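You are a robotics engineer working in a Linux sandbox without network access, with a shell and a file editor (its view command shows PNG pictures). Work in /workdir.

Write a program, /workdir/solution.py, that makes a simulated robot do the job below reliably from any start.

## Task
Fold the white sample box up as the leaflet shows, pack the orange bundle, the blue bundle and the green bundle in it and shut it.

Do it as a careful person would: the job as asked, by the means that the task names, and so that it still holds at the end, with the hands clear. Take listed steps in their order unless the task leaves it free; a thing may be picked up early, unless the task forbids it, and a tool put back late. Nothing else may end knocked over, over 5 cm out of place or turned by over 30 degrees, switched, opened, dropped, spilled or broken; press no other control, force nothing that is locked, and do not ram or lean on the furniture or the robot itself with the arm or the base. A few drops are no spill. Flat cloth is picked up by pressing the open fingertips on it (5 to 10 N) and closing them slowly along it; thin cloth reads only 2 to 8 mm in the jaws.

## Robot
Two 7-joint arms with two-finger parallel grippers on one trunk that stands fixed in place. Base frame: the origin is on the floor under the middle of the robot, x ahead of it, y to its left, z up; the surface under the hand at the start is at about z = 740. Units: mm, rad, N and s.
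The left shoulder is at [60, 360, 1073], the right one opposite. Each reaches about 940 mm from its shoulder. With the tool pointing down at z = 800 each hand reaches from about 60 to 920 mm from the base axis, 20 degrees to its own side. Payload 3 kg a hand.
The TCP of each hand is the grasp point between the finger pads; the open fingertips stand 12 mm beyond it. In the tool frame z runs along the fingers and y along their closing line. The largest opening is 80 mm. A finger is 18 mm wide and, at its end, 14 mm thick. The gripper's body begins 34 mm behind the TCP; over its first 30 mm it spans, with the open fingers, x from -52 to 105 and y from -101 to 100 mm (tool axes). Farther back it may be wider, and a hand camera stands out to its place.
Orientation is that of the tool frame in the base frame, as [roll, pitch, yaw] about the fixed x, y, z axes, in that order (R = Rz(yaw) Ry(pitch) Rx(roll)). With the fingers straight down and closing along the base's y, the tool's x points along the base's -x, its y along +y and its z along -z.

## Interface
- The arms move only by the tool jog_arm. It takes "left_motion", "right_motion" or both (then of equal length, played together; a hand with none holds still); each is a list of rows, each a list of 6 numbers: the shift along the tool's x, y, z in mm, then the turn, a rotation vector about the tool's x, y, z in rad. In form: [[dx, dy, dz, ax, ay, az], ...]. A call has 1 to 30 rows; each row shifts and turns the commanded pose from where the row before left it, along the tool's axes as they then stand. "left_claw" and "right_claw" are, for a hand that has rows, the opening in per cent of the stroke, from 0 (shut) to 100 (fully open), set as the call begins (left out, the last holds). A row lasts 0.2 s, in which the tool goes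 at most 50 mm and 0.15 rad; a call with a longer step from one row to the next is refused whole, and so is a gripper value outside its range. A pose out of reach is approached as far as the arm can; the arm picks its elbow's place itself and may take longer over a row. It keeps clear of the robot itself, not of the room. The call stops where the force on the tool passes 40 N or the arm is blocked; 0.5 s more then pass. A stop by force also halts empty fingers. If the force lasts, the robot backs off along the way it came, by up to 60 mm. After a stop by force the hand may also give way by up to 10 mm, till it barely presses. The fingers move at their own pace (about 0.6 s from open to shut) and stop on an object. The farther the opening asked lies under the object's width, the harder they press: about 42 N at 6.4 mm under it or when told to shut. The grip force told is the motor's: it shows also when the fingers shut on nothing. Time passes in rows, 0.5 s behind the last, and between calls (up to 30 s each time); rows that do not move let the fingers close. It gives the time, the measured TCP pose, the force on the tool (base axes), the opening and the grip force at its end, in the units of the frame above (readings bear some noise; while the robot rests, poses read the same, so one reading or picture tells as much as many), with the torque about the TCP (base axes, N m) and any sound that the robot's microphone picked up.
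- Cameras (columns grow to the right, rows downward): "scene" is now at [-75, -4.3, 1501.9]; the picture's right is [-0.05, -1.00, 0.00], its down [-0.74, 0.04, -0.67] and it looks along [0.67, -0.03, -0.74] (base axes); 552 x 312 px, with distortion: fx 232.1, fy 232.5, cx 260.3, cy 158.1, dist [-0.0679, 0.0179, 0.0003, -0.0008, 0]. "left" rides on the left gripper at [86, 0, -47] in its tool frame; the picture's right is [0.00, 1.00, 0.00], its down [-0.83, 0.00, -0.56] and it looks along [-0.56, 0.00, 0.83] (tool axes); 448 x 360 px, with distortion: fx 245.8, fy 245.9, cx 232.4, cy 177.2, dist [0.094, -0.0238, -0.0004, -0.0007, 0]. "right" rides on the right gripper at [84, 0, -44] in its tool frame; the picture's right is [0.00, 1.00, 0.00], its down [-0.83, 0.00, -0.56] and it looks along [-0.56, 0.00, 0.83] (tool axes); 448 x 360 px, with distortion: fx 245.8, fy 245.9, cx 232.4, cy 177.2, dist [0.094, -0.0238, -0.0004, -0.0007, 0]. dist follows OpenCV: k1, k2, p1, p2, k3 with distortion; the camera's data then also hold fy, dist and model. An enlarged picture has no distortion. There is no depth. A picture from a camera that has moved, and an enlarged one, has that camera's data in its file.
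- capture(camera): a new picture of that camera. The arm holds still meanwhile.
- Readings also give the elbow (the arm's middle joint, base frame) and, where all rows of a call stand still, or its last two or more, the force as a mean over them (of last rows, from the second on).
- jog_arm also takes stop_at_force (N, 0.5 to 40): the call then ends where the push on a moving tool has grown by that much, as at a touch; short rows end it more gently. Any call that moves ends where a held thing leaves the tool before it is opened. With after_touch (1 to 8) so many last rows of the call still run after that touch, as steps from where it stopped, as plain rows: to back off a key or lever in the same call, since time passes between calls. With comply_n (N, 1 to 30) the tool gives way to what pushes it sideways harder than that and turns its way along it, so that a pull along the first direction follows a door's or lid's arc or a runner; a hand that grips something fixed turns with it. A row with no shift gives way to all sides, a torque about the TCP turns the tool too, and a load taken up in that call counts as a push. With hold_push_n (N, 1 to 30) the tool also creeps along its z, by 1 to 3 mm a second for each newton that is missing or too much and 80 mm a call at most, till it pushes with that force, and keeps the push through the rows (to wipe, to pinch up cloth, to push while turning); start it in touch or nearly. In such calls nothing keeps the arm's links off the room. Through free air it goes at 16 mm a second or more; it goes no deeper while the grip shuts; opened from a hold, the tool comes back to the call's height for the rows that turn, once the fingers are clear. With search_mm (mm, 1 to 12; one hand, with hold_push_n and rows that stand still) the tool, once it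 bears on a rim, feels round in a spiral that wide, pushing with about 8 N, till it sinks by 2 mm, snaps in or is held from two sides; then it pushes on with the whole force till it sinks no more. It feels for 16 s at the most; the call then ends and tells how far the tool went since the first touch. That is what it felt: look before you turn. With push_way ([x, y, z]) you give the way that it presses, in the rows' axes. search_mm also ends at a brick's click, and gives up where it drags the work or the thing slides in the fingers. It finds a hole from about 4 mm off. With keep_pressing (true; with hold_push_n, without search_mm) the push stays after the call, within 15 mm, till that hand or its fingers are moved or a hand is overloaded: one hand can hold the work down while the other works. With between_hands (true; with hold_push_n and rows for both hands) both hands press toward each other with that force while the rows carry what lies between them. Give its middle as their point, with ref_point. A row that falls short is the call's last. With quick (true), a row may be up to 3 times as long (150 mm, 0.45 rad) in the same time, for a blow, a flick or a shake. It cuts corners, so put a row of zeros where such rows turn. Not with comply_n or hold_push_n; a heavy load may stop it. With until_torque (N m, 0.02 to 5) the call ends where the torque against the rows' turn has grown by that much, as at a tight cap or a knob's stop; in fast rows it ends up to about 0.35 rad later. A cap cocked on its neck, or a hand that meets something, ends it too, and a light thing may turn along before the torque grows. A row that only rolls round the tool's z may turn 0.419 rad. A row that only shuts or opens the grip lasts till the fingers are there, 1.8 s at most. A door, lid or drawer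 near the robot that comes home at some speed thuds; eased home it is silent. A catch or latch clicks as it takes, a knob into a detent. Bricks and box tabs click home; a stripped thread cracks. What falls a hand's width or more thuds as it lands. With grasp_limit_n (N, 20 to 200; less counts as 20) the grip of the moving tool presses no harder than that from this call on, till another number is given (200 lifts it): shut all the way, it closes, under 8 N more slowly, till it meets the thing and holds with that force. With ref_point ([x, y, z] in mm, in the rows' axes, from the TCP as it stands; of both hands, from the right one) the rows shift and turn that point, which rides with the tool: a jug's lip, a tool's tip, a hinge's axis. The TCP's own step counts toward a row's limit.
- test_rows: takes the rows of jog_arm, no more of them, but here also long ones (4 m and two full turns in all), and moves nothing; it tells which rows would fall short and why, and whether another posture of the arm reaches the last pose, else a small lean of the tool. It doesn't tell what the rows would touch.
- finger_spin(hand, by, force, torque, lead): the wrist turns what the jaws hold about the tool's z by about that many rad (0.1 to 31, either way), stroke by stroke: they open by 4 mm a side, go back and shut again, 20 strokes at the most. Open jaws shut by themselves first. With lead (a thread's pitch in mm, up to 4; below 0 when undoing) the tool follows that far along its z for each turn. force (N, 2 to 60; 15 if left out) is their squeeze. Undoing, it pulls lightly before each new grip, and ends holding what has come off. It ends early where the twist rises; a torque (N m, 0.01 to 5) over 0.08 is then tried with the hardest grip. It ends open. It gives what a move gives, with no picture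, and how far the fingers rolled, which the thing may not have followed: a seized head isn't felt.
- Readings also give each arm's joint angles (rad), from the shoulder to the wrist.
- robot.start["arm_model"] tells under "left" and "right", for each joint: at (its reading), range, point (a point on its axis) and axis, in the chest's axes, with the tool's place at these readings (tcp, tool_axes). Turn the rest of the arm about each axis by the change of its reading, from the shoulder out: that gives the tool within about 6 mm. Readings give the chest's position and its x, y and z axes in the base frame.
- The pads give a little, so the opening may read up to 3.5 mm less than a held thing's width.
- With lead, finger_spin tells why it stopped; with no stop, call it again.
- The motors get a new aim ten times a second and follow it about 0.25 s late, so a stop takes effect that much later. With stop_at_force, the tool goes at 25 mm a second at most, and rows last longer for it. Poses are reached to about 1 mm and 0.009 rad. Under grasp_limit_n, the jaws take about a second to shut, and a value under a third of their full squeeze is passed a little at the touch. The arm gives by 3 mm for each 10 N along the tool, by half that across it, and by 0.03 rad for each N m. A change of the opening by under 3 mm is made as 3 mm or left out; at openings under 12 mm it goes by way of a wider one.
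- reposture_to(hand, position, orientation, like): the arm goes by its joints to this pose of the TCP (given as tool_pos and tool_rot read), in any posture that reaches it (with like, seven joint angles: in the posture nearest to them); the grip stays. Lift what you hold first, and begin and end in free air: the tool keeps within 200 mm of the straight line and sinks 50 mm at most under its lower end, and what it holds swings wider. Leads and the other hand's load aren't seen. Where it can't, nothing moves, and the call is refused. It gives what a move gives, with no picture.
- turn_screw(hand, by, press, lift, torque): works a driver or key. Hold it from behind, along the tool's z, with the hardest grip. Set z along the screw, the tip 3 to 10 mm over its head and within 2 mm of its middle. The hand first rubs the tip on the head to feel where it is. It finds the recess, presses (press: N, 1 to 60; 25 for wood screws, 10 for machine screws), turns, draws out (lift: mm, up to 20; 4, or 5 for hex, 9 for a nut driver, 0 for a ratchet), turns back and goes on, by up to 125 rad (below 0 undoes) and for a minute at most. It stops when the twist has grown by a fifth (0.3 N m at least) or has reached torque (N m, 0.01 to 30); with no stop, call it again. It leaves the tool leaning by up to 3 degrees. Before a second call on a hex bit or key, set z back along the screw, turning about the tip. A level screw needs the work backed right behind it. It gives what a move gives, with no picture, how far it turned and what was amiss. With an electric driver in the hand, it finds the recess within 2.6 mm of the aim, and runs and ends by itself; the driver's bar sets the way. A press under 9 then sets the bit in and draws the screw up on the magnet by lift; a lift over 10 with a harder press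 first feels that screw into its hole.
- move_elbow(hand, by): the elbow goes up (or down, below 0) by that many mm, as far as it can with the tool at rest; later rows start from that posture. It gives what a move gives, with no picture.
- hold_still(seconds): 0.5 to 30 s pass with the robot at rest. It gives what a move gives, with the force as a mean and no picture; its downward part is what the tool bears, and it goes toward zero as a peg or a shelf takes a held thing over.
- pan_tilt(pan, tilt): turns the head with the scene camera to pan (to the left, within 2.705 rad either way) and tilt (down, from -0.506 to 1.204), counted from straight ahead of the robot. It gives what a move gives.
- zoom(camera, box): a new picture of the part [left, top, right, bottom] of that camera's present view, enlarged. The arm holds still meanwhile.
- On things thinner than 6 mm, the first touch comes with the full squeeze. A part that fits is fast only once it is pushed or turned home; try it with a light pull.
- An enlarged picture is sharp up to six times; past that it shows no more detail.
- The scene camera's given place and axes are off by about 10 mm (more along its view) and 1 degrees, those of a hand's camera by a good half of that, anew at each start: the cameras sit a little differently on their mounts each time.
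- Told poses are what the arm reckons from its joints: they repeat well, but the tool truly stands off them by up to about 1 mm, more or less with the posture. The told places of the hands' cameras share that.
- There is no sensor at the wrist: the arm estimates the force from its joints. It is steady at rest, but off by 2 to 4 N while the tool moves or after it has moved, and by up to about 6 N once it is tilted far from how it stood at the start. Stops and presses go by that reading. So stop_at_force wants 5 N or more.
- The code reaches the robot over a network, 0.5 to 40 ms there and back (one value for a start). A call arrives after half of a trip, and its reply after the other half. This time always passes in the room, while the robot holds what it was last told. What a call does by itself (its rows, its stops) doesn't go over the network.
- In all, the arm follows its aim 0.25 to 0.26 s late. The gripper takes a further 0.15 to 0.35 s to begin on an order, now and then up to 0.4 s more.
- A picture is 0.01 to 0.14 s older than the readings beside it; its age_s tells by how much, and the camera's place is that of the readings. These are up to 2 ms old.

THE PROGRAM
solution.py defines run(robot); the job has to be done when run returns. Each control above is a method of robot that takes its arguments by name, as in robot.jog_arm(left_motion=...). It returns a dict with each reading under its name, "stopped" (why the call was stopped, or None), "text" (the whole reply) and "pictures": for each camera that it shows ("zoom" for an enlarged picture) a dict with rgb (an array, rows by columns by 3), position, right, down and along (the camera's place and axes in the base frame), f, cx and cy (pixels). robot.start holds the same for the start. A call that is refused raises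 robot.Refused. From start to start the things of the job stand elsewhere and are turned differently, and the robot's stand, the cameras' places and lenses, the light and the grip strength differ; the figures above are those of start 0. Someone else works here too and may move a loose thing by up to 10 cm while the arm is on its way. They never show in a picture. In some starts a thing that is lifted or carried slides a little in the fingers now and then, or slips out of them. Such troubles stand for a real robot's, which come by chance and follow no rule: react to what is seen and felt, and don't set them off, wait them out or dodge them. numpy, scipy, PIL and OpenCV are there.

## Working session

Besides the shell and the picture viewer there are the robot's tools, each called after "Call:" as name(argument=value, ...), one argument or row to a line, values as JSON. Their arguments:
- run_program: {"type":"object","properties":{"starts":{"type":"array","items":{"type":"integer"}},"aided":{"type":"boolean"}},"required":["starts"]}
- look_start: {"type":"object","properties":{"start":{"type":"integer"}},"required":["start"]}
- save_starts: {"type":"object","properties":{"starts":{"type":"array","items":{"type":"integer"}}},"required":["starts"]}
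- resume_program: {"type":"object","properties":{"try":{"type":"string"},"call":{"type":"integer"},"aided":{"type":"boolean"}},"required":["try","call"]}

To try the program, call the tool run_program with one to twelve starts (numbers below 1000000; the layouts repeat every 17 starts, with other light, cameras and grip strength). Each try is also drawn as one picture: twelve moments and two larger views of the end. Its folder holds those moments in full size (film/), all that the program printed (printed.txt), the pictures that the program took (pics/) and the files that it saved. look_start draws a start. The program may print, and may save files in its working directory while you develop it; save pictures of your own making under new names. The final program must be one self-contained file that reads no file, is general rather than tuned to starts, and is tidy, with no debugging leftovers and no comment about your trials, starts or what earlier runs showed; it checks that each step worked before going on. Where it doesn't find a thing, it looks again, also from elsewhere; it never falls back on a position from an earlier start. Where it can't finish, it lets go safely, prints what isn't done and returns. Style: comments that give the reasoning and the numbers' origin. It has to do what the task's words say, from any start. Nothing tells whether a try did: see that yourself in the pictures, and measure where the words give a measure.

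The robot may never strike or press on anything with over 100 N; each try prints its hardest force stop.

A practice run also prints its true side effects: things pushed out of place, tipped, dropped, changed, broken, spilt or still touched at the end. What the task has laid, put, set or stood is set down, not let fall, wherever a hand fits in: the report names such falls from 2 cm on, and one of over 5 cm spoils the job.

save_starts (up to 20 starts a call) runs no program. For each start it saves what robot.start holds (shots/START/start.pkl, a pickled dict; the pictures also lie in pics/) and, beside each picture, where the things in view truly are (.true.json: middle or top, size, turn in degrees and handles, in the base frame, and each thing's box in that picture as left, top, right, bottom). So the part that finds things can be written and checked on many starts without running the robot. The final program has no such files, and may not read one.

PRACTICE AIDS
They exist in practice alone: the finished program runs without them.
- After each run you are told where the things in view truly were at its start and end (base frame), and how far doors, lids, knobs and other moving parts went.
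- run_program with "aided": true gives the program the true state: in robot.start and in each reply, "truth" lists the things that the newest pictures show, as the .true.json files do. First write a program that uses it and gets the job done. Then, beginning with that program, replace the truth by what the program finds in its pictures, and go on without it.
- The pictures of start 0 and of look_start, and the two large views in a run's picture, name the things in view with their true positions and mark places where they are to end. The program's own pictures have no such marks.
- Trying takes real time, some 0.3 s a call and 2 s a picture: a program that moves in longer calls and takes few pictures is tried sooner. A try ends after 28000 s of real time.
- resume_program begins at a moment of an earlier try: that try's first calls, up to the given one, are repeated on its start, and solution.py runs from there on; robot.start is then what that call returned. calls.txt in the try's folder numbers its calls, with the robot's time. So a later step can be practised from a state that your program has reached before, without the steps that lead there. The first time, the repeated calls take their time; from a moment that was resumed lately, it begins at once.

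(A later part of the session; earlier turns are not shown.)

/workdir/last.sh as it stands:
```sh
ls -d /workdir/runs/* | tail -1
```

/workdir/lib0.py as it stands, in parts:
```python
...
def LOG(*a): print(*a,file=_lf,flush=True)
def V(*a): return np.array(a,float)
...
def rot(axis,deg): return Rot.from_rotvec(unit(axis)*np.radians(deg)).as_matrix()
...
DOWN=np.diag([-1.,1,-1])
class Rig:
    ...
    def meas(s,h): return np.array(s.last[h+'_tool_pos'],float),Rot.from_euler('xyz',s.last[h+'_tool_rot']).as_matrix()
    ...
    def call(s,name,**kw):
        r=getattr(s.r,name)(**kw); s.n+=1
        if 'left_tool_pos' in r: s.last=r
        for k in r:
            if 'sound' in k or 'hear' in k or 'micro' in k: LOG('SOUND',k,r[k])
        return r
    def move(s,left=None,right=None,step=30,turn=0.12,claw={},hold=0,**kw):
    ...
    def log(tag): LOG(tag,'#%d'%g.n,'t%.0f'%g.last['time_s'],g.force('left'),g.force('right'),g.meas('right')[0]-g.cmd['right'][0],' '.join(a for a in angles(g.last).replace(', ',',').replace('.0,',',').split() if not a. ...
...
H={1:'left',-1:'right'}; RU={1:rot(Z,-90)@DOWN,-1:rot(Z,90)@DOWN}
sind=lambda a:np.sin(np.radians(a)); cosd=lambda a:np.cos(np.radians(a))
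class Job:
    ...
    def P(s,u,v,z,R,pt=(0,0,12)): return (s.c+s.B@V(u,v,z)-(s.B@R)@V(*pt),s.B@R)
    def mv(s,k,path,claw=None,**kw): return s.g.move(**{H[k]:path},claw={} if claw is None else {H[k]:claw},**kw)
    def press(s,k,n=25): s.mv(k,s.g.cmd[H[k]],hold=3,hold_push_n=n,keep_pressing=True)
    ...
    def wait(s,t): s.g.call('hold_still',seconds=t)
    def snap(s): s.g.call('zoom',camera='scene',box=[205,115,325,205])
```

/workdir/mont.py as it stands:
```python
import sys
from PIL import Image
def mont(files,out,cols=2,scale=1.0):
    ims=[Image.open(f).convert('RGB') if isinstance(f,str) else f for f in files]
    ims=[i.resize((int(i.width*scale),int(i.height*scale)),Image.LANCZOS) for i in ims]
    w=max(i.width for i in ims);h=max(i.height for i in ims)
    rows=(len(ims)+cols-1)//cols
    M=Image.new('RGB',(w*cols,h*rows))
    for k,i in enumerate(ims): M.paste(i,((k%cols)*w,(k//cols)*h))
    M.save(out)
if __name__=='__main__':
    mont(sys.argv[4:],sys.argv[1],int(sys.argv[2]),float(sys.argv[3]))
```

View /workdir/v/a.png

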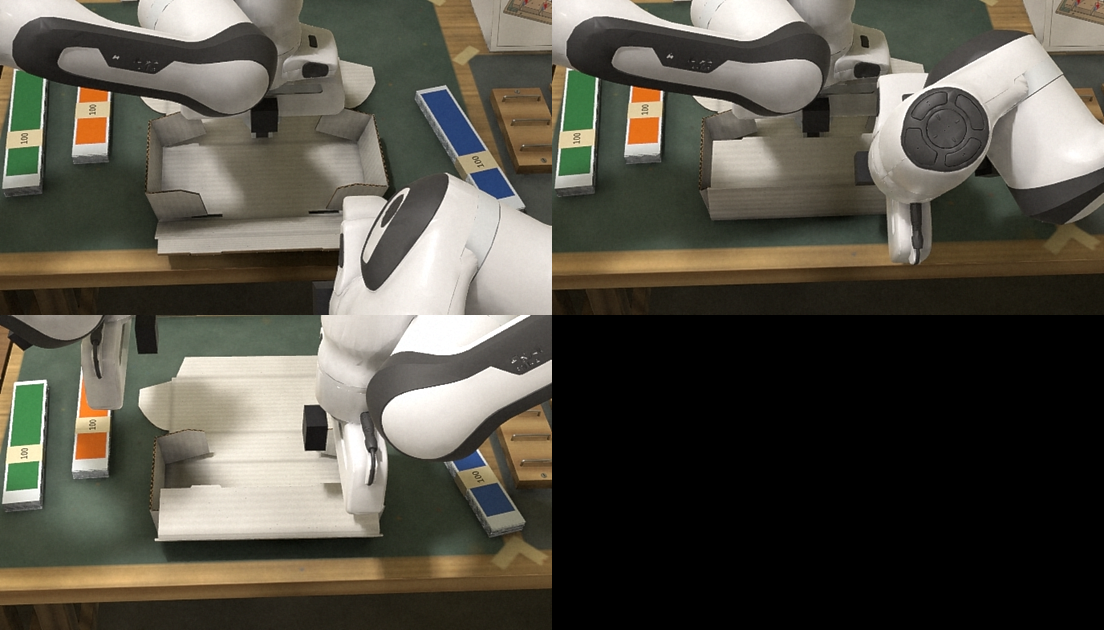

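```bash
cd /workdir
cat > exp.py <<'EOF'
def over(j,s,tops,hold=8):
    g=j.g; P=j.P
    R,pt=DOWN,(0,-s*13.5,12)
    g.move(**{H[-s]:P(0,-s*80,90,RU[-s]),H[s]:P(0,s*165,90,R,pt)},claw={H[-s]:100,H[s]:0},step=50,turn=0.15)
    g.move(**{H[-s]:[P(0,-s*60,z,RU[-s]) for z in (20,8,4,0)],H[s]:P(0,s*165,45,R,pt)})
    j.press(-s); j.log('press')
    def at(b,r=40): return P(0,s*(126.3+r*cosd(b)+1.5*sind(b)),1.5+r*sind(b)-1.5*cosd(b),R,pt)
    for top in tops:
        arc=[at(b) for b in (90,105,120,131,141)]+[at(b,44) for b in np.linspace(141,top,3)[1:]]
        j.mv(s,arc,step=10); j.log('over%d'%top)
        j.wait(hold); j.log('held'); 
        j.mv(s,arc[::-1]+[P(0,s*165,45,R,pt)],step=12); j.log('off')
    j.snap()
def run(robot):
    j=Job(robot); g=j.g; j.log('start')
    over(j,-1,(141,141,150,158,165,172))
EOF
cat lib0.py st.py exp.py > solution.py
```

```text
(no output)
```

Call:
resume_program(
  try="013_start0",
  call=22,
  aided=true,
)

```text
start 0: the program ran to its end; ended at 151 s after 22 calls; force stops 0; side effects: sample box is still touched; picture: runs/023_start0/film.png
truly, at the start (base frame, mm): white sample box middle [571.0, -52.0, 741.0], turned -90.0 degrees; orange bundle middle [721.0, 168.0, 748.0], turned 3.0 degrees; white sample box inside top [573.0, -52.0, 743.0], turned -90.0 degrees; blue bundle middle [612.0, -315.0, 748.0], turned 14.0 degrees; green bundle middle [671.0, 251.0, 748.0], turned 5.0 degrees; black thumb nut middle [650.0, 358.0, 747.0], turned -90.0 degrees; white sample box right front ear middle [484.0, -205.0, 741.0], turned to -0.0 degrees (shut 90.0, open 0.0); black thumb nut middle [720.0, 358.0, 747.0], turned -90.0 degrees; white sample box right side middle [571.0, -205.0,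 741.0], turned to 0.0 degrees (shut 90.0, open 0.0); clamp bar middle [720.0, 415.0, 744.0], turned 0.0 degrees; scrap tray middle [540.0, 460.0, 752.0], turned -90.0 degrees; black thumb nut middle [790.0, 358.0, 747.0], turned -90.0 degrees; wire staple middle [600.0, -405.0, 757.0], turned -90.0 degrees; white sample box right back ear middle [659.0, -205.0, 741.0], turned to 0.0 degrees (shut 90.0, open 0.0); white sample box front wall middle [483.0, -52.0, 741.0], turned to -0.0 degrees (shut 90.0, open 0.0); wire staple middle [645.0, -405.0, 757.0], turned -90.0 degrees
truly, at the end (base frame, mm): white sample box middle [574.0, -51.0, 741.0], turned -90.0 degrees; orange bundle middle [721.0, 168.0, 748.0], turned 3.0 degrees; white sample box inside top [576.0, -51.0, 743.0], turned -90.0 degrees; blue bundle middle [612.0, -315.0, 748.0], turned 14.0 degrees; green bundle middle [671.0, 251.0, 748.0], turned 5.0 degrees; white sample box right side middle [575.0, -175.0, 768.0], turned to 96.2 degrees (shut 90.0, open 0.0); white sample box left side middle [573.0, 79.0, 768.0], turned to 81.3 degrees (shut 90.0, open 0.0); white sample box right front ear middle [496.0, -196.0, 770.0], turned to -44.9 degrees (shut 90.0, open 0.0); white sample box right back ear middle [654.0, -195.0, 770.0], turned to -44.9 degrees (shut 90.0, open 0.0); white sample box back wall middle [663.0, -51.0, 741.0], turned to 0.0 degrees (shut 90.0, open 0.0); white sample box front wall middle [486.0, -52.0, 742.0], turned to 0.0 degrees (shut 90.0, open 0.0); white sample box left back ear middle [661.0, 80.0, 768.0], turned to -0.9 degrees (shut 90.0, open 0.0); white sample box left front ear middle [486.0, 79.0, 768.0], turned to -0.9 degrees (shut 90.0, open 0.0);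 white sample box wall top middle [456.0, -52.0, 742.0], turned to -0.0 degrees (shut 90.0, open 0.0); white sample box inner wall middle [427.0, -52.0, 741.0], turned to -0.0 degrees (shut 90.0, open 0.0); white sample box lid middle [746.0, -50.0, 742.0], turned to -0.0 degrees (shut 90.0, open 0.0)
truly, parts that move: white sample box right front ear turns from 90 (shut) to 0 (open) degrees: -0 at the start, -78.7 to -0 on the way, -44.9 at the end; white sample box right side turns from 90 (shut) to 0 (open) degrees: 0 at the start, 0 to 161 on the way, 96.2 at the end; white sample box right back ear turns from 90 (shut) to 0 (open) degrees: 0 at the start, -78.7 to 0 on the way, -44.9 at the end; white sample box front wall turns from 90 (shut) to 0 (open) degrees: -0 at the start, -0 to -0 on the way, 0 at the end; white sample box left front ear turns from 90 (shut) to 0 (open) degrees: -0.9 at the start, -0.9 to -0.9 on the way, -0.9 at the end; white sample box left side turns from 90 (shut) to 0 (open) degrees: 81.4 at the start, 81.3 to 81.4 on the way, 81.3 at the end; white sample box back wall turns from 90 (shut) to 0 (open) degrees: -0 at the start, -0 to -0 on the way, 0 at the end; white sample box wall top turns from 90 (shut) to 0 (open) degrees: -0 at the start, -0 to -0 on the way, -0 at the end
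```

```bash
cd /workdir && d=$(sh last.sh); cat $d/log.txt | cut -c1-230; python3 mont.py v/a.png 2 1 $d/pics/*zoom.png; ls $d/pics
```

```text
start #0 t59 [-1.8 -0.5  1.5] [-0.4  0.3 -0.8] [0. 0. 0.] LB=-0.9 LF=-0.9 LS=81.4 RB=-0.9 RF=-0.9 RS=81.4 box=([572,-52,742.0],-90,0)
press #3 t65 [-8.2  4.7 24.4] [-0.5  1.7  0.3] [-0.1  0.1 -0.3] LB=-0.9 LF=-0.9 LS=81.4 RB=-0.9 RF=-0.9 RS=81.4 box=([572,-52,741.0],-90,0)
over141 #4 t68 [-8.2  5.  24.4] [-2.6 -8.6  0.5] [ 0.5 -4.1 -0.8] LB=-0.9 LF=-0.9 LS=81.4 RB=-6.2 RF=-6.2 RS=137.9 box=([572,-52,741.0],-90,0)
held #5 t77 [-7.7  4.9 24.3] [-2.  -7.9  0.4] [ 0.7 -3.6 -0.7] LB=-0.9 LF=-0.9 LS=81.3 RB=-7.0 RF=-7.1 RS=138.0 box=([573,-52,741.0],-90,0)
off #6 t79 [-7.5  4.8 24.4] [ 0.6  2.7 -1.4] [-0.4 -0.1  0. ] LB=-0.9 LF=-0.9 LS=81.3 RB=-0.9 RF=-0.9 RS=82.2 box=([573,-52,741.0],-90,0)
over141 #7 t82 [-7.2  4.6 24. ] [-1.1 -9.3  1.5] [-0.2 -4.1 -1.3] LB=-0.9 LF=-0.9 LS=81.3 RB=-6.3 RF=-6.3 RS=138.0 box=([573,-52,741.0],-90,0)
held #8 t91 [-6.8  4.8 24. ] [-0.5 -8.4  1.5] [ 0.  -3.6 -1.2] LB=-0.9 LF=-0.9 LS=81.3 RB=-7.3 RF=-7.4 RS=138.2 box=([573,-52,741.0],-90,0)
off #9 t94 [-6.6  5.2 24.3] [-0.5  1.3 -0.8] [-0.2  0.4  0.1] LB=-0.9 LF=-0.9 LS=81.3 RB=-0.8 RF=-0.8 RS=82.3 box=([573,-52,741.0],-90,0)
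over150 #10 t96 [-6.2  6.6 24.2] [ -0.7 -13.5   4.3] [ 0.5 -5.8  1. ] LB=-0.9 LF=-0.9 LS=81.3 RB=-15.0 RF=-15.0 RS=142.6 box=([573,-52,741.0],-90,0)
held #11 t105 [-6.3  6.9 24.2] [  0.1 -11.5   2.3] [ 0.6 -4.9  0. ] LB=-0.9 LF=-0.9 LS=81.3 RB=-24.2 RF=-24.3 RS=145.0 box=([573,-51,741.0],-90,0)
off #12 t108 [-6.   6.5 24. ] [-1.5  0.9  0.4] [-0.5 -0.2 -0.6] LB=-0.9 LF=-0.9 LS=81.3 RB=-10.5 RF=-10.5 RS=86.2 box=([573,-52,741.0],-90,0)
over158 #13 t111 [-5.   6.5 23.4] [ -5.9 -17.4  14.1] [-0.1 -5.9  3.2] LB=-0.9 LF=-0.9 LS=81.3 RB=-27.5 RF=-27.6 RS=147.3 box=([574,-51,741.0],-90,0)
held #14 t119 [-5.   6.9 24. ] [ -1.  -10.2   5.9] [ 0.5 -3.4  0.6] LB=-0.9 LF=-0.9 LS=81.3 RB=-58.4 RF=-58.5 RS=154.7 box=([574,-51,741.0],-90,0)
off #15 t122 [-5.6  7.4 25. ] [-1.2  0.8 -0.5] [-0.5  0.7  0. ] LB=-0.9 LF=-0.9 LS=81.3 RB=-31.2 RF=-31.2 RS=92.0 box=([574,-51,741.0],-90,0)
over165 #16 t125 [-3.8  5.3 25.3] [ -5.1 -10.8   8.2] [ 0.2 -4.5  2.2] LB=-0.9 LF=-0.9 LS=81.3 RB=-67.3 RF=-67.4 RS=158.4 box=([574,-51,741.0],-90,0)
held #17 t134 [-3.5  6.1 25.2] [-4.5 -9.8  8.4] [ 0.5 -4.   1.8] LB=-0.9 LF=-0.9 LS=81.3 RB=-73.6 RF=-73.6 RS=159.4 box=([574,-51,741.0],-90,0)
off #18 t136 [-4.   6.3 25.7] [-2.1  1.2 -0.2] [-0.3  0.6 -0.3] LB=-0.9 LF=-0.9 LS=81.3 RB=-41.4 RF=-41.4 RS=95.1 box=([574,-51,741.0],-90,0)
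over172 #19 t140 [-3.   6.  24.9] [ -6.3 -13.   16.6] [ 0.5 -4.3  5.3] LB=-0.9 LF=-0.9 LS=81.3 RB=-77.7 RF=-77.7 RS=160.9 box=([574,-51,741.0],-90,0)
held #20 t148 [-3.   6.5 25. ] [ -3.4 -12.1  16.6] [ 0.8 -4.   5.3] LB=-0.9 LF=-0.9 LS=81.3 RB=-78.7 RF=-78.7 RS=161.0 box=([574,-51,741.0],-90,0)
off #21 t151 [-3.3  6.4 25.1] [0.3 0.5 0.3] [-0.5  0.4 -0.5] LB=-0.9 LF=-0.9 LS=81.3 RB=-44.9 RF=-44.9 RS=96.2 box=([574,-51,741.0],-90,0)
064_zoom.json
064_zoom.png
```

```bash
cd /workdir
sed -n 90,101p runs/022_start0/calls.txt
cat > exp.py <<'EOF'
def run(robot):
    j=Job(robot); g=j.g; j.log('start'); P=j.P; v=-88
    LOG(g.last['left_joint angles'],g.last['right_joint angles'])
    R=lambda l:rot(Y,-l)@RU[-1]
    def A(z,l,o,u=-63.4): return P(u,v,z,R(l),(0,o/2,12))
    def st(t):
        j.log(t); p,Rr=g.meas('right'); LOG('   o',g.last['right_opening'],g.last['right_finger_force'],'tip',j.B.T@(p+Rr[:,2]*12-j.c),[l for l in g.last['text'].split('\n') if 'click' in l or 'hear' in l or 'sound' in l])
    st('s')
    j.mv(-1,A(24,0,30),claw=30/.8,step=2,hold=2); st('o30')
    j.mv(-1,A(14,0,30),step=2,hold=2); st('z14')
    j.mv(-1,A(14,0,22),claw=22/.8,step=2,hold=2); st('o22')
    j.mv(-1,A(14,0,16),claw=0,step=1,hold=4); st('shut')
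    j.wait(3); st('wait')
    j.mv(-1,A(14,5,14),step=1,hold=2); st('l5')
    j.mv(-1,A(14,10,14),step=1,hold=2); st('l10')
    j.mv(-1,A(14,0,12),step=1,hold=2); st('l0')
    j.mv(-1,A(14,-8,12),step=1,hold=2); st('l-8')
    j.mv(-1,A(14,0,12),step=1,hold=2); st('l0')
    j.mv(-1,[A(14,0,10)]*4,claw=60); st('open'); j.mv(-1,A(100,0,10)); st('off'); j.snap()
EOF
cat lib0.py st.py exp.py > solution.py
```

```text
90 189.8 s jog_arm
91 192.5 s jog_arm
92 194.7 s jog_arm
93 196.9 s jog_arm
94 198.5 s jog_arm
95 199.6 s jog_arm
96 201.3 s jog_arm
97 203.9 s jog_arm
98 205.1 s jog_arm
99 205.1 s zoom
```

Call:
resume_program(
  try="022_start0",
  call=95,
  aided=true,
)

```text
start 0: the program ran to its end; ended at 220 s after 13 calls; force stops 3, the hardest at 57 N; side effects: none; picture: runs/024_start0/film.png
truly, at the start (base frame, mm): white sample box middle [571.0, -52.0, 741.0], turned -90.0 degrees; orange bundle middle [721.0, 168.0, 748.0], turned 3.0 degrees; white sample box inside top [573.0, -52.0, 743.0], turned -90.0 degrees; blue bundle middle [612.0, -315.0, 748.0], turned 14.0 degrees; green bundle middle [671.0, 251.0, 748.0], turned 5.0 degrees; black thumb nut middle [650.0, 358.0, 747.0], turned -90.0 degrees; white sample box right front ear middle [484.0, -205.0, 741.0], turned to -0.0 degrees (shut 90.0, open 0.0); black thumb nut middle [720.0, 358.0, 747.0], turned -90.0 degrees; white sample box right side middle [571.0, -205.0, 741.0], turned to 0.0 degrees (shut 90.0, open 0.0); clamp bar middle [720.0, 415.0, 744.0], turned 0.0 degrees; scrap tray middle [540.0, 460.0, 752.0], turned -90.0 degrees; black thumb nut middle [790.0, 358.0, 747.0], turned -90.0 degrees; wire staple middle [600.0, -405.0, 757.0], turned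 -90.0 degrees; white sample box right back ear middle [659.0, -205.0, 741.0], turned to 0.0 degrees (shut 90.0, open 0.0); white sample box front wall middle [483.0, -52.0, 741.0], turned to -0.0 degrees (shut 90.0, open 0.0); wire staple middle [645.0, -405.0, 757.0], turned -90.0 degrees
truly, at the end (base frame, mm): white sample box middle [573.0, -53.0, 742.0], turned -90.0 degrees; orange bundle middle [721.0, 168.0, 748.0], turned 3.0 degrees; white sample box inside top [575.0, -53.0, 743.0], turned -90.0 degrees; blue bundle middle [612.0, -315.0, 748.0], turned 14.0 degrees; green bundle middle [671.0, 251.0, 748.0], turned 5.0 degrees; white sample box right front ear middle [515.0, -151.0, 769.0], turned to 89.6 degrees (shut 90.0, open 0.0); white sample box wall top middle [514.0, -53.0, 796.0], turned to 69.8 degrees (shut 90.0, open 0.0); white sample box right side middle [574.0, -180.0, 768.0], turned to 88.3 degrees (shut 90.0, open 0.0); white sample box inner wall middle [518.0, -53.0, 771.0], turned to 108.5 degrees (shut 90.0, open 0.0); white sample box front wall middle [511.0, -53.0, 768.0], turned to 89.8 degrees (shut 90.0, open 0.0); white sample box left back ear middle [636.0, 46.0, 769.0], turned to 78.1 degrees (shut 90.0, open 0.0); white sample box left side middle [572.0, 74.0, 768.0], turned to 88.4 degrees (shut 90.0, open 0.0); white sample box right back ear middle [637.0, -151.0, 769.0], turned to 80.0 degrees (shut 90.0, open 0.0); white sample box left lid wing middle [746.0, 89.0, 742.0], turned to 0.1 degrees (shut 90.0, open 0.0); white sample box back wall middle [661.0, -52.0, 742.0], turned to -0.1 degrees (shut 90.0, open 0.0); white sample box lid middle [744.0, -52.0, 742.0], turned to 0.1 degrees (shut 90.0, open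 0.0)
truly, parts that move: white sample box right front ear turns from 90 (shut) to 0 (open) degrees: -0 at the start, -0 to 120.3 on the way, 89.6 at the end; white sample box right side turns from 90 (shut) to 0 (open) degrees: 0 at the start, 0 to 90.2 on the way, 88.3 at the end; white sample box right back ear turns from 90 (shut) to 0 (open) degrees: 0 at the start, 0 to 84.4 on the way, 80 at the end; white sample box front wall turns from 90 (shut) to 0 (open) degrees: -0 at the start, -0 to 95.8 on the way, 89.8 at the end; white sample box back wall turns from 90 (shut) to 0 (open) degrees: -0 at the start, -0.7 to 1.2 on the way, -0.1 at the end; white sample box left back ear turns from 90 (shut) to 0 (open) degrees: 81.9 at the start, 78.1 to 81.9 on the way, 78.1 at the end; white sample box inner wall turns from 90 (shut) to 0 (open) degrees: 2 at the start, 1.3 to 109.7 on the way, 108.5 at the end; white sample box wall top turns from 90 (shut) to 0 (open) degrees: 3 at the start, 2.1 to 97.5 on the way, 69.8 at the end
```

```bash
cd /workdir && d=$(sh last.sh); cat $d/log.txt | cut -c1-230; python3 mont.py v/a.png 2 1 $d/pics/*zoom.png; ls $d/pics
```

```text
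start #0 t200 [-1.2  0.8  0.5] [ 0.9 -0.9 11.5] [0. 0. 0.] FW=89.0 IW=62.8 LB=78.1 LF=89.6 LS=90.2 RB=80.0 RF=89.6 RS=90.2 WT=96.9 box=([574,-53,741.0],-90,0)
[-0.539, 0.876, 1.082, 1.848, -0.92, 1.016, -0.634] [-0.532, 0.761, 0.881, 2.257, -1.136, 0.635, -0.353]
s #0 t200 [-1.2  0.8  0.5] [ 0.9 -0.9 11.5] [0. 0. 0.] FW=89.0 IW=62.8 LB=78.1 LF=89.6 LS=90.2 RB=80.0 RF=89.6 RS=90.2 WT=96.9 box=([574,-53,741.0],-90,0)
   o 19.4 38.6 tip [-53.9 -87.   24.7] []
o30 #1 t201 [-1.2  0.7  0.4] [-2.2  0.3  2.7] [-1.9 -0.3 -3.6] FW=88.6 IW=55.0 LB=78.1 LF=89.5 LS=90.0 RB=80.0 RF=89.5 RS=90.0 WT=96.1 box=([573,-53,741.0],-90,0)
   o 30.2 1.5 tip [-50.7 -88.3  20.4] []
z14 #2 t203 [-1.2  0.8  0.4] [-3.8  0.9  3.9] [-1.8  0.2 -3.3] FW=88.8 IW=59.2 LB=78.1 LF=89.5 LS=90.0 RB=80.0 RF=89.5 RS=90.0 WT=96.8 box=([572,-53,741.0],-90,0)
   o 30.6 2.2 tip [-50.6 -87.8  10.7] []
o22 #3 t205 [-1.2  0.7  0.3] [-0.1  0.6  1.7] [-1.5  0.2 -3.6] FW=88.9 IW=70.1 LB=78.1 LF=89.5 LS=89.4 RB=80.0 RF=89.5 RS=89.4 WT=91.7 box=([571,-53,742.0],-90,0)
   o 24.9 18.0 tip [-54.2 -87.8  10.4] []
shut #4 t207 [-1.2  0.7  0.4] [0.  0.7 3.2] [-1.6 -0.3 -3.4] FW=88.8 IW=83.6 LB=78.1 LF=89.5 LS=88.7 RB=80.0 RF=89.5 RS=88.7 WT=82.7 box=([570,-53,742.0],-90,0)
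   o 20.7 39.9 tip [-57.2 -88.2  10.6] []
wait #5 t210 [-1.3  0.6  0.5] [-0.6  0.7  3.7] [-1.9 -0.3 -3.3] FW=88.8 IW=86.2 LB=78.1 LF=89.5 LS=88.7 RB=80.0 RF=89.5 RS=88.7 WT=81.1 box=([570,-53,741.0],-90,0)
   o 20.1 37.6 tip [-57.6 -88.2  10.7] []
l5 #6 t212 [-1.6  1.1  0.1] [-2.1 -2.   4.2] [-2.2 -0.2 -3. ] BW=-0.5 FW=89.0 IW=93.7 LB=78.1 LF=89.5 LS=88.6 RB=80.0 RF=89.5 RS=88.6 WT=76.3 box=([569,-53,742.0],-90,1)
   o 16.5 40.5 tip [-59.2 -88.1  11.6] []
l10 #7 t213 [-1.6  1.1  0.1] [-2.1 -0.6  3.9] [-2.9  0.  -3. ] BW=-0.7 FW=89.0 IW=94.5 LB=78.1 LF=89.5 LS=88.6 RB=80.0 RF=89.5 RS=88.6 WT=75.8 box=([569,-53,748.0],-90,6)
   o 16.3 39.4 tip [-59.9 -87.9  12.1] []
l0 #8 t214 [-1.3  1.1  0.6] [-2.6 -0.1  5.8] [-2.1  0.1 -2.1] FW=90.5 IW=103.3 LB=78.1 LF=90.9 LS=88.3 RB=80.0 RF=90.9 RS=88.3 WT=70.0 box=([570,-53,741.0],-90,0)
   o 14.1 31.0 tip [-59.7 -87.8  11.9] []
l-8 #9 t216 [-1.2  1.4  1.1] [-5.4 -1.  11.8] [-2.   0.  -0.9] FW=90.4 IW=109.2 LB=78.1 LF=90.0 LS=88.4 RB=80.0 RF=90.0 RS=88.4 WT=71.0 box=([573,-53,741.0],-89,0)
   o 11.2 41.6 tip [-59.7 -88.   12.3] []
l0 #10 t218 [-1.3  1.4  1.2] [-1.2 -0.9  7.1] [-1.3  0.  -1.9] FW=90.3 IW=109.7 LB=78.1 LF=89.8 LS=88.4 RB=80.0 RF=89.8 RS=88.4 WT=70.5 box=([573,-53,741.0],-90,0)
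   o 9.1 35.0 tip [-59.1 -87.9  12.1] []
open #11 t219 [-1.2  1.4  1.1] [ 0.6 -0.6  6.8] [-0.9 -0.3 -1.7] BW=-0.4 FW=89.8 IW=108.5 LB=78.1 LF=89.6 LS=88.4 RB=80.0 RF=89.6 RS=88.4 WT=69.9 box=([573,-53,742.0],-90,0)
   o 48.3 0.0 tip [-59.7 -88.3  12.3] []
off #12 t220 [-1.4  0.5  1. ] [-2.3  1.1 -1.4] [ 0.7 -0.9 -4.8] BW=-0.1 FW=89.8 IW=108.5 LB=78.1 LF=89.6 LID=0.1 LS=88.4 RB=80.0 RF=89.6 RS=88.3 WT=69.8 box=([573,-53,742.0],-90,0)
   o 48.3 0.0 tip [-58.1 -88.9  95.2] []
143_zoom.json
143_zoom.png
```

```bash
cd /workdir && cat > exp.py <<'EOF'
def run(robot):
    j=Job(robot); g=j.g; j.log('start'); P=j.P; v=-88
    R=lambda l:rot(Y,-l)@RU[-1]
    def A(z,l,o,u=-63.4): return P(u,v,z,R(l),(0,o/2,12))
    def st(t):
        j.log(t); p,Rr=g.meas('right'); LOG('   o',g.last['right_opening'],g.last['right_finger_force'],'tip',j.B.T@(p+Rr[:,2]*12-j.c),[l for l in g.last['text'].split('\n') if 'click' in l or 'hear' in l or 'sound' in l])
    st('s'); LOG(g.last['text']); LOG(list(g.last))
    p,Rr=g.cmd['right']
    for dz in (2,4,6,8):
        j.mv(-1,(p-V(0,0,dz),Rr),step=1,hold=2); st('dz%d'%dz)
    j.mv(-1,(p-V(0,0,8),Rr),claw=12/.8,step=1,hold=4); st('o12')
    j.mv(-1,(p-V(0,0,8),Rr),claw=50,step=1,hold=4); st('o40')
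    j.mv(-1,A(100,0,10)); st('off'); j.snap()
    LOG([t for t in g.last['truth'] if 'wall' in t['name']])
EOF
cat lib0.py st.py exp.py > solution.py
```

```text
(no output)
```

Call:
resume_program(
  try="024_start0",
  call=105,
  aided=true,
)

```text
start 0: the program ran to its end; ended at 228 s after 8 calls; force stops 0; side effects: none; picture: runs/025_start0/film.png
truly, at the start (base frame, mm): white sample box middle [571.0, -52.0, 741.0], turned -90.0 degrees; orange bundle middle [721.0, 168.0, 748.0], turned 3.0 degrees; white sample box inside top [573.0, -52.0, 743.0], turned -90.0 degrees; blue bundle middle [612.0, -315.0, 748.0], turned 14.0 degrees; green bundle middle [671.0, 251.0, 748.0], turned 5.0 degrees; black thumb nut middle [650.0, 358.0, 747.0], turned -90.0 degrees; white sample box right front ear middle [484.0, -205.0, 741.0], turned to -0.0 degrees (shut 90.0, open 0.0); black thumb nut middle [720.0, 358.0, 747.0], turned -90.0 degrees; white sample box right side middle [571.0, -205.0, 741.0], turned to 0.0 degrees (shut 90.0, open 0.0); clamp bar middle [720.0, 415.0, 744.0], turned 0.0 degrees; scrap tray middle [540.0, 460.0, 752.0], turned -90.0 degrees; black thumb nut middle [790.0, 358.0, 747.0], turned -90.0 degrees; wire staple middle [600.0, -405.0, 757.0], turned -90.0 degrees; white sample box right back ear middle [659.0, -205.0, 741.0], turned to 0.0 degrees (shut 90.0, open 0.0); white sample box front wall middle [483.0, -52.0, 741.0], turned to -0.0 degrees (shut 90.0, open 0.0); wire staple middle [645.0, -405.0, 757.0], turned -90.0 degrees
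truly, at the end (base frame, mm): white sample box middle [573.0, -53.0, 742.0], turned -90.0 degrees; orange bundle middle [721.0, 168.0, 748.0], turned 3.0 degrees; white sample box inside top [574.0, -53.0, 743.0], turned -90.0 degrees; blue bundle middle [612.0, -315.0, 748.0], turned 14.0 degrees; green bundle middle [671.0, 251.0, 748.0], turned 5.0 degrees; white sample box right front ear middle [515.0, -151.0, 769.0], turned to 89.6 degrees (shut 90.0, open 0.0); white sample box wall top middle [514.0, -53.0, 796.0], turned to 69.8 degrees (shut 90.0, open 0.0); white sample box right side middle [573.0, -180.0, 768.0], turned to 88.4 degrees (shut 90.0, open 0.0); white sample box inner wall middle [518.0, -53.0, 771.0], turned to 108.5 degrees (shut 90.0, open 0.0); white sample box front wall middle [511.0, -53.0, 768.0], turned to 89.8 degrees (shut 90.0, open 0.0); white sample box left back ear middle [636.0, 46.0, 769.0], turned to 78.1 degrees (shut 90.0, open 0.0); white sample box left side middle [572.0, 74.0, 768.0], turned to 88.4 degrees (shut 90.0, open 0.0); white sample box right back ear middle [636.0, -151.0, 769.0], turned to 80.0 degrees (shut 90.0, open 0.0); white sample box left lid wing middle [746.0, 89.0, 742.0], turned to 0.1 degrees (shut 90.0, open 0.0); white sample box back wall middle [661.0, -52.0, 742.0], turned to -0.0 degrees (shut 90.0, open 0.0); white sample box lid middle [744.0, -52.0, 742.0], turned to 0.0 degrees (shut 90.0, open 0.0)
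truly, parts that move: white sample box right front ear turns from 90 (shut) to 0 (open) degrees: -0 at the start, -0 to 89.6 on the way, 89.6 at the end; white sample box right side turns from 90 (shut) to 0 (open) degrees: 0 at the start, 0 to 90.2 on the way, 88.4 at the end; white sample box right back ear turns from 90 (shut) to 0 (open) degrees: 0 at the start, 0 to 80 on the way, 80 at the end; white sample box front wall turns from 90 (shut) to 0 (open) degrees: -0 at the start, -0 to 90.5 on the way, 89.8 at the end; white sample box inner wall turns from 90 (shut) to 0 (open) degrees: 62.8 at the start, 55 to 109.7 on the way, 108.5 at the end; white sample box wall top turns from 90 (shut) to 0 (open) degrees: 96.9 at the start, 69.8 to 96.9 on the way, 69.8 at the end; white sample box left back ear turns from 90 (shut) to 0 (open) degrees: 78.1 at the start, 78.1 to 78.1 on the way, 78.1 at the end; white sample box left side turns from 90 (shut) to 0 (open) degrees: 90.2 at the start, 88.3 to 90.2 on the way, 88.4 at the end
```

```bash
cd /workdir && d=$(sh last.sh); cat $d/log.txt | cut -c1-900; python3 mont.py v/a.png 2 1 $d/pics/*zoom.png; ls $d/pics
```

```text
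start #0 t218 [-1.3  1.4  1.2] [-1.2 -0.9  7.1] [0. 0. 0.] FW=90.3 IW=109.7 LB=78.1 LS=88.4 LW=0.1 RB=80.0 RS=88.4 WT=70.5 box=([573,-53,741.0],-90,0)
s #0 t218 [-1.3  1.4  1.2] [-1.2 -0.9  7.1] [0. 0. 0.] FW=90.3 IW=109.7 LB=78.1 LS=88.4 LW=0.1 RB=80.0 RS=88.4 WT=70.5 box=([573,-53,741.0],-90,0)
   o 9.1 35.7 tip [-58.1 -88.1  12.1] []
time_s: 217.5
left_tool_pos: [641.4, 116.6, 881.6]
left_tool_rot: [3.138, 0.003, 1.569]
left_wrist_force: [-1.3, 1.4, 1.2]
left_mean force: [-1.21, 1.43, 1.13]
left_torque: [-0.12, -0.12, -0.04]
left_opening: 0.0
left_finger_force: 30.5
left_joint angles: [-0.539, 0.874, 1.082, 1.848, -0.92, 1.016, -0.634]
left_elbow: [327.2, 435.1, 1246.0]
right_tool_pos: [515.3, -141.2, 764.1]
right_tool_rot: [3.109, 0.007, -1.564]
right_wrist_force: [-1.2, -0.9, 7.1]
right_mean force: [-0.78, -0.46, 6.89]
right_torque: [0.2, -0.13, 0.06]
right_opening: 9.1
right_finger_force: 35.7
right_joint angles: [-0.527, 0.801, 0.869, 2.234, -1.072, 0.66, -0.429]
right_elbow: [320.1, -438.0, 1255.0]
right joints allow a turn about the tool's z of: [4.014, -3.316]
chest position: [-0.1, 0.2, 1073.1]
chest axes: [[1.0, 0.0, 0.0001], [0.0, 1.0, 0.0], [-0.0001, 0.0, 1.0]]
head pan, tilt: [-0.049, 0.834]
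stops so far: 3, the hardest at 57 N
['stopped', 'text', 'time_s', 'left_tool_pos', 'left_tool_rot', 'left_wrist_force', 'left_mean force', 'left_torque', 'left_opening', 'left_finger_force', 'left_joint angles', 'left_elbow', 'right_tool_pos', 'right_tool_rot', 'right_wrist_force', 'right_mean force', 'right_torque', 'right_opening', 'right_finger_force', 'right_joint angles', 'right_elbow', "right joints allow a turn about the tool's z of", 'chest position', 'chest axes', 'head pan, tilt', 'stops so far', 'truth', 'pictures', 'arm_model']
dz2 #1 t219 [-1.2  1.4  1.1] [-2.2 -1.9 12.6] [0. 0. 2.] FW=90.3 IW=109.7 LB=78.1 LS=88.4 LW=0.1 RB=80.0 RS=88.4 WT=70.5 box=([573,-53,741.0],-90,0)
   o 9.1 35.8 tip [-58.1 -88.1  12.1] []
dz4 #2 t220 [-1.2  1.4  1.1] [-3.6 -2.9 18. ] [0. 0. 4.] FW=90.3 IW=109.6 LB=78.1 LS=88.4 LW=0.1 RB=80.0 RS=88.4 WT=70.5 box=([573,-53,741.0],-90,0)
   o 9.1 35.5 tip [-58.1 -88.1  12.1] []
dz6 #3 t222 [-1.2  1.5  1.1] [-5.  -3.9 23.5] [0. 0. 6.] FW=90.3 IW=109.4 LB=78.1 LS=88.4 LW=0.1 RB=80.0 RS=88.4 WT=70.7 box=([573,-53,741.0],-90,0)
   o 9.1 34.9 tip [-58.1 -88.1  12.1] []
dz8 #4 t223 [-1.2  1.4  1.1] [-6.3 -5.  29.1] [0.1 0.  8. ] FW=90.3 IW=109.1 LB=78.1 LS=88.4 LW=0.1 RB=80.0 RS=88.4 WT=71.0 box=([573,-53,741.0],-90,0)
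   o 9.1 35.9 tip [-58.  -88.1  12.1] []
o12 #5 t225 [-0.8  1.6  1.3] [-1.   1.7 -1.3] [0.2 0.  8.1] FW=89.8 IW=108.5 LB=78.1 LS=88.4 LW=0.1 RB=80.0 RS=88.4 WT=69.8 box=([573,-53,742.0],-90,0)
   o 12.2 0.1 tip [-57.9 -88.1  12.2] []
o40 #6 t227 [-0.8  1.7  1.3] [-1.   1.7 -1.3] [0.2 0.  8.1] FW=89.8 IW=108.5 LB=78.1 LS=88.4 LW=0.1 RB=80.0 RS=88.4 WT=69.8 box=([573,-53,742.0],-90,0)
   o 40.3 0.1 tip [-57.9 -88.1  12.2] []
off #7 t228 [-0.7  1.3  1.2] [-1.6  1.8 -0.4] [-1.7  0.1 -2.6] FW=89.8 IW=108.5 LB=78.1 LS=88.4 LW=0.1 RB=80.0 RS=88.4 WT=69.8 box=([573,-53,742.0],-90,0)
   o 40.3 0.0 tip [-60.2 -88.   97.4] []
[{'name': 'white sample box wall top', 'centre': [514.0, -53.0, 796.0], 'moves': 'turns', 'axis': [-0.01, 1.0, 0.0], 'pivot': [511.0, -53.0, 795.0], 'now': 69.8, 'shut_open': [90.0, 0.0]}, {'name': 'white sample box inner wall', 'centre': [518.0, -53.0, 771.0], 'handles': [[519.0, -53.0, 753.0]], 'moves': 'turns', 'axis': [-0.01, 1.0, 0.0], 'pivot': [517.0, -53.0, 797.0], 'now': 108.5, 'shut_open': [90.0, 0.0]}, {'name': 'white sample box front wall', 'centre': [511.0, -53.0, 768.0], 'moves': 'turns', 'axis': [-0.01, 1.0, 0.0], 'pivot': [511.0, -53.0, 741.0], 'now': 89.8, 'shut_open': [90.0, 0.0]}, {'name': 'white sample box back wall', 'centre': [661.0, -52.0, 742.0], 'moves': 'turns', 'axis': [0.01, -1.0, 0.0], 'pivot': [634.0, -53.0, 742.0], 'now': -0.0, 'shut_open': [90.0, 0.0]}]
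150_zoom.json
150_zoom.png
```

```bash
cd /workdir
cat > exp.py <<'EOF'
def run(robot):
    j=Job(robot); g=j.g; j.log('start'); P=j.P
    R=lambda l:rot(Y,-l)@RU[-1]
    def st(t):
        j.log(t); p,Rr=g.meas('right'); LOG('   o',g.last['right_opening'],g.last['right_finger_force'],'tip',j.B.T@(p+Rr[:,2]*12-j.c),[l for l in g.last['text'].split('\n') if 'click' in l or 'hear' in l or 'sound' in l])
    RC=rot(Z,179.9)@DOWN
    def look():
        j.mv(-1,[P(-30,-70,100,RU[-1]),P(-30,-70,100,RC)],claw=100,turn=.15); j.mv(-1,P(-45,-70,62,RC))
        g.call('capture',camera='right'); g.call('zoom',camera='right',box=[150,150,300,270]); j.mv(-1,P(-30,-70,100,RC))
    look()
    j.mv(-1,[P(-58,-70,100,RU[-1]),P(-58,-70,62,RU[-1])],claw=0,turn=.15); st('above')
    for z in (58,56,54,52,50,48):
        j.mv(-1,P(-58,-70,z,RU[-1]),step=1,hold=2); st('z%d'%z)
    j.mv(-1,P(-58,-70,100,RU[-1])); st('off')
    look()
EOF
cat lib0.py st.py exp.py > solution.py
```

```text
(no output)
```

Call:
resume_program(
  try="024_start0",
  call=108,
  aided=true,
)

```text
start 0: the program ran to its end; ended at 244 s after 18 calls; force stops 0; side effects: none; picture: runs/026_start0/film.png
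truly, at the start (base frame, mm): white sample box middle [571.0, -52.0, 741.0], turned -90.0 degrees; orange bundle middle [721.0, 168.0, 748.0], turned 3.0 degrees; white sample box inside top [573.0, -52.0, 743.0], turned -90.0 degrees; blue bundle middle [612.0, -315.0, 748.0], turned 14.0 degrees; green bundle middle [671.0, 251.0, 748.0], turned 5.0 degrees; black thumb nut middle [650.0, 358.0, 747.0], turned -90.0 degrees; white sample box right front ear middle [484.0, -205.0, 741.0], turned to -0.0 degrees (shut 90.0, open 0.0); black thumb nut middle [720.0, 358.0, 747.0], turned -90.0 degrees; white sample box right side middle [571.0, -205.0, 741.0], turned to 0.0 degrees (shut 90.0, open 0.0); clamp bar middle [720.0, 415.0, 744.0], turned 0.0 degrees; scrap tray middle [540.0, 460.0, 752.0], turned -90.0 degrees; black thumb nut middle [790.0, 358.0, 747.0], turned -90.0 degrees; wire staple middle [600.0, -405.0, 757.0], turned -90.0 degrees; white sample box right back ear middle [659.0, -205.0, 741.0], turned to 0.0 degrees (shut 90.0, open 0.0); white sample box front wall middle [483.0, -52.0, 741.0], turned to -0.0 degrees (shut 90.0, open 0.0); wire staple middle [645.0, -405.0, 757.0], turned -90.0 degrees
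truly, at the end (base frame, mm): white sample box middle [573.0, -53.0, 742.0], turned -90.0 degrees; orange bundle middle [721.0, 168.0, 748.0], turned 3.0 degrees; white sample box inside top [575.0, -53.0, 743.0], turned -90.0 degrees; blue bundle middle [612.0, -315.0, 748.0], turned 14.0 degrees; green bundle middle [671.0, 251.0, 748.0], turned 5.0 degrees; white sample box right front ear middle [515.0, -151.0, 769.0], turned to 89.6 degrees (shut 90.0, open 0.0); white sample box wall top middle [514.0, -53.0, 796.0], turned to 70.0 degrees (shut 90.0, open 0.0); white sample box right side middle [574.0, -180.0, 768.0], turned to 88.3 degrees (shut 90.0, open 0.0); white sample box inner wall middle [519.0, -53.0, 771.0], turned to 107.9 degrees (shut 90.0, open 0.0); white sample box front wall middle [511.0, -53.0, 768.0], turned to 89.7 degrees (shut 90.0, open 0.0); white sample box right back ear middle [637.0, -151.0, 769.0], turned to 80.0 degrees (shut 90.0, open 0.0); white sample box left back ear middle [637.0, 46.0, 769.0], turned to 78.1 degrees (shut 90.0, open 0.0); white sample box left side middle [572.0, 74.0, 768.0], turned to 88.3 degrees (shut 90.0, open 0.0); white sample box left lid wing middle [746.0, 89.0, 742.0], turned to 0.1 degrees (shut 90.0, open 0.0); white sample box back wall middle [661.0, -52.0, 741.0], turned to -0.0 degrees (shut 90.0, open 0.0); white sample box lid middle [744.0, -52.0, 742.0], turned to 0.1 degrees (shut 90.0, open 0.0)
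truly, parts that move: white sample box right front ear turns from 90 (shut) to 0 (open) degrees: -0 at the start, -0 to 89.8 on the way, 89.6 at the end; white sample box right side turns from 90 (shut) to 0 (open) degrees: 0 at the start, 0 to 88.4 on the way, 88.3 at the end; white sample box right back ear turns from 90 (shut) to 0 (open) degrees: 0 at the start, 0 to 80 on the way, 80 at the end; white sample box front wall turns from 90 (shut) to 0 (open) degrees: -0 at the start, -0 to 90.3 on the way, 89.7 at the end; white sample box inner wall turns from 90 (shut) to 0 (open) degrees: 109.7 at the start, 107.9 to 109.7 on the way, 107.9 at the end; white sample box wall top turns from 90 (shut) to 0 (open) degrees: 70.5 at the start, 69.8 to 70.5 on the way, 70 at the end; white sample box left back ear turns from 90 (shut) to 0 (open) degrees: 78.1 at the start, 78.1 to 78.1 on the way, 78.1 at the end; white sample box left side turns from 90 (shut) to 0 (open) degrees: 88.4 at the start, 88.3 to 88.4 on the way, 88.3 at the end
```

```bash
cd /workdir && d=$(sh last.sh); cat $d/log.txt | cut -c1-250; python3 mont.py v/a.png 2 1.3 $d/pics/*.png; ls $d/pics
```

```text
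start #0 t220 [-1.5  0.6  1. ] [-2.3  1.3 -1.4] [0. 0. 0.] BW=-0.1 FW=89.8 IW=108.5 LB=78.1 LID=0.1 LS=88.4 LW=0.1 RB=80.0 RF=89.6 RS=88.3 WT=69.8 box=([573,-53,742.0],-90,0)
above #6 t228 [-2.1  1.   0.8] [-1.8  1.5  1.2] [ 0.5  0.4 -0.4] BW=-0.1 FW=89.8 IW=108.5 LB=78.1 LID=0.1 LS=88.4 LW=0.1 RF=89.6 RS=88.3 WT=69.8 box=([573,-53,742.0],-90,0)
   o 0.0 32.2 tip [-57.5 -69.6  61.6] []
z58 #7 t230 [-2.1  1.   0.7] [-2.1  1.9  1.7] [0.4 0.2 0.8] BW=-0.1 FW=89.8 IW=108.5 LB=78.1 LID=0.1 LS=88.3 LW=0.1 RF=89.6 RS=88.3 WT=69.8 box=([573,-53,742.0],-90,0)
   o 0.0 32.2 tip [-57.6 -69.8  58.8] []
z56 #8 t231 [-2.1  1.1  0.7] [-3.1  0.6  6.6] [0.5 0.2 2.5] BW=-0.1 FW=89.8 IW=108.4 LB=78.1 LID=0.1 LS=88.3 LW=0.1 RF=89.6 RS=88.3 WT=69.8 box=([573,-53,742.0],-90,0)
   o 0.0 32.8 tip [-57.5 -69.8  58.5] []
z54 #9 t233 [-2.2  1.1  0.7] [-4.5 -0.5 12.2] [0.5 0.2 4.3] FW=89.8 IW=108.3 LB=78.1 LID=0.1 LS=88.3 LW=0.1 RF=89.6 RS=88.3 WT=69.8 box=([573,-53,741.0],-90,0)
   o 0.0 32.4 tip [-57.5 -69.8  58.3] []
z52 #10 t234 [-2.1  1.1  0.8] [-5.8 -2.  18.1] [0.9 0.4 6.2] FW=89.8 IW=108.2 LB=78.1 LID=0.1 LS=88.3 LW=0.1 RF=89.6 RS=88.3 WT=69.9 box=([573,-53,741.0],-90,0)
   o 0.0 32.4 tip [-57.1 -69.6  58.2] []
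z50 #11 t236 [-2.1  1.   0.7] [-6.9 -3.4 23.4] [0.9 0.4 8.1] FW=89.9 IW=108.1 LB=78.1 LID=0.1 LS=88.3 LW=0.1 RF=89.7 RS=88.3 WT=70.0 box=([573,-53,741.0],-90,0)
   o 0.0 32.0 tip [-57.1 -69.6  58.1] []
z48 #12 t237 [-2.1  1.   0.7] [-6.  -3.6 28.3] [ 0.9  0.4 10.1] FW=89.8 IW=107.9 LB=78.1 LID=0.1 LS=88.3 LW=0.1 RF=89.6 RS=88.3 WT=70.1 box=([573,-53,741.0],-90,0)
   o 0.0 32.1 tip [-57.  -69.6  58.1] []
off #13 t238 [-2.5  1.4  0. ] [-1.6  1.7  0.6] [0.5 0.3 0.3] FW=89.7 IW=107.9 LB=78.1 LID=0.1 LS=88.3 LW=0.1 RF=89.6 RS=88.3 WT=70.0 box=([573,-53,742.0],-90,0)
   o 0.0 32.5 tip [-57.5 -69.7 100.3] []
145_zoom.json
145_zoom.png
148_right.json
148_right.png
149_zoom.json
149_zoom.png
163_right.json
163_right.png
164_zoom.json
164_zoom.png
```

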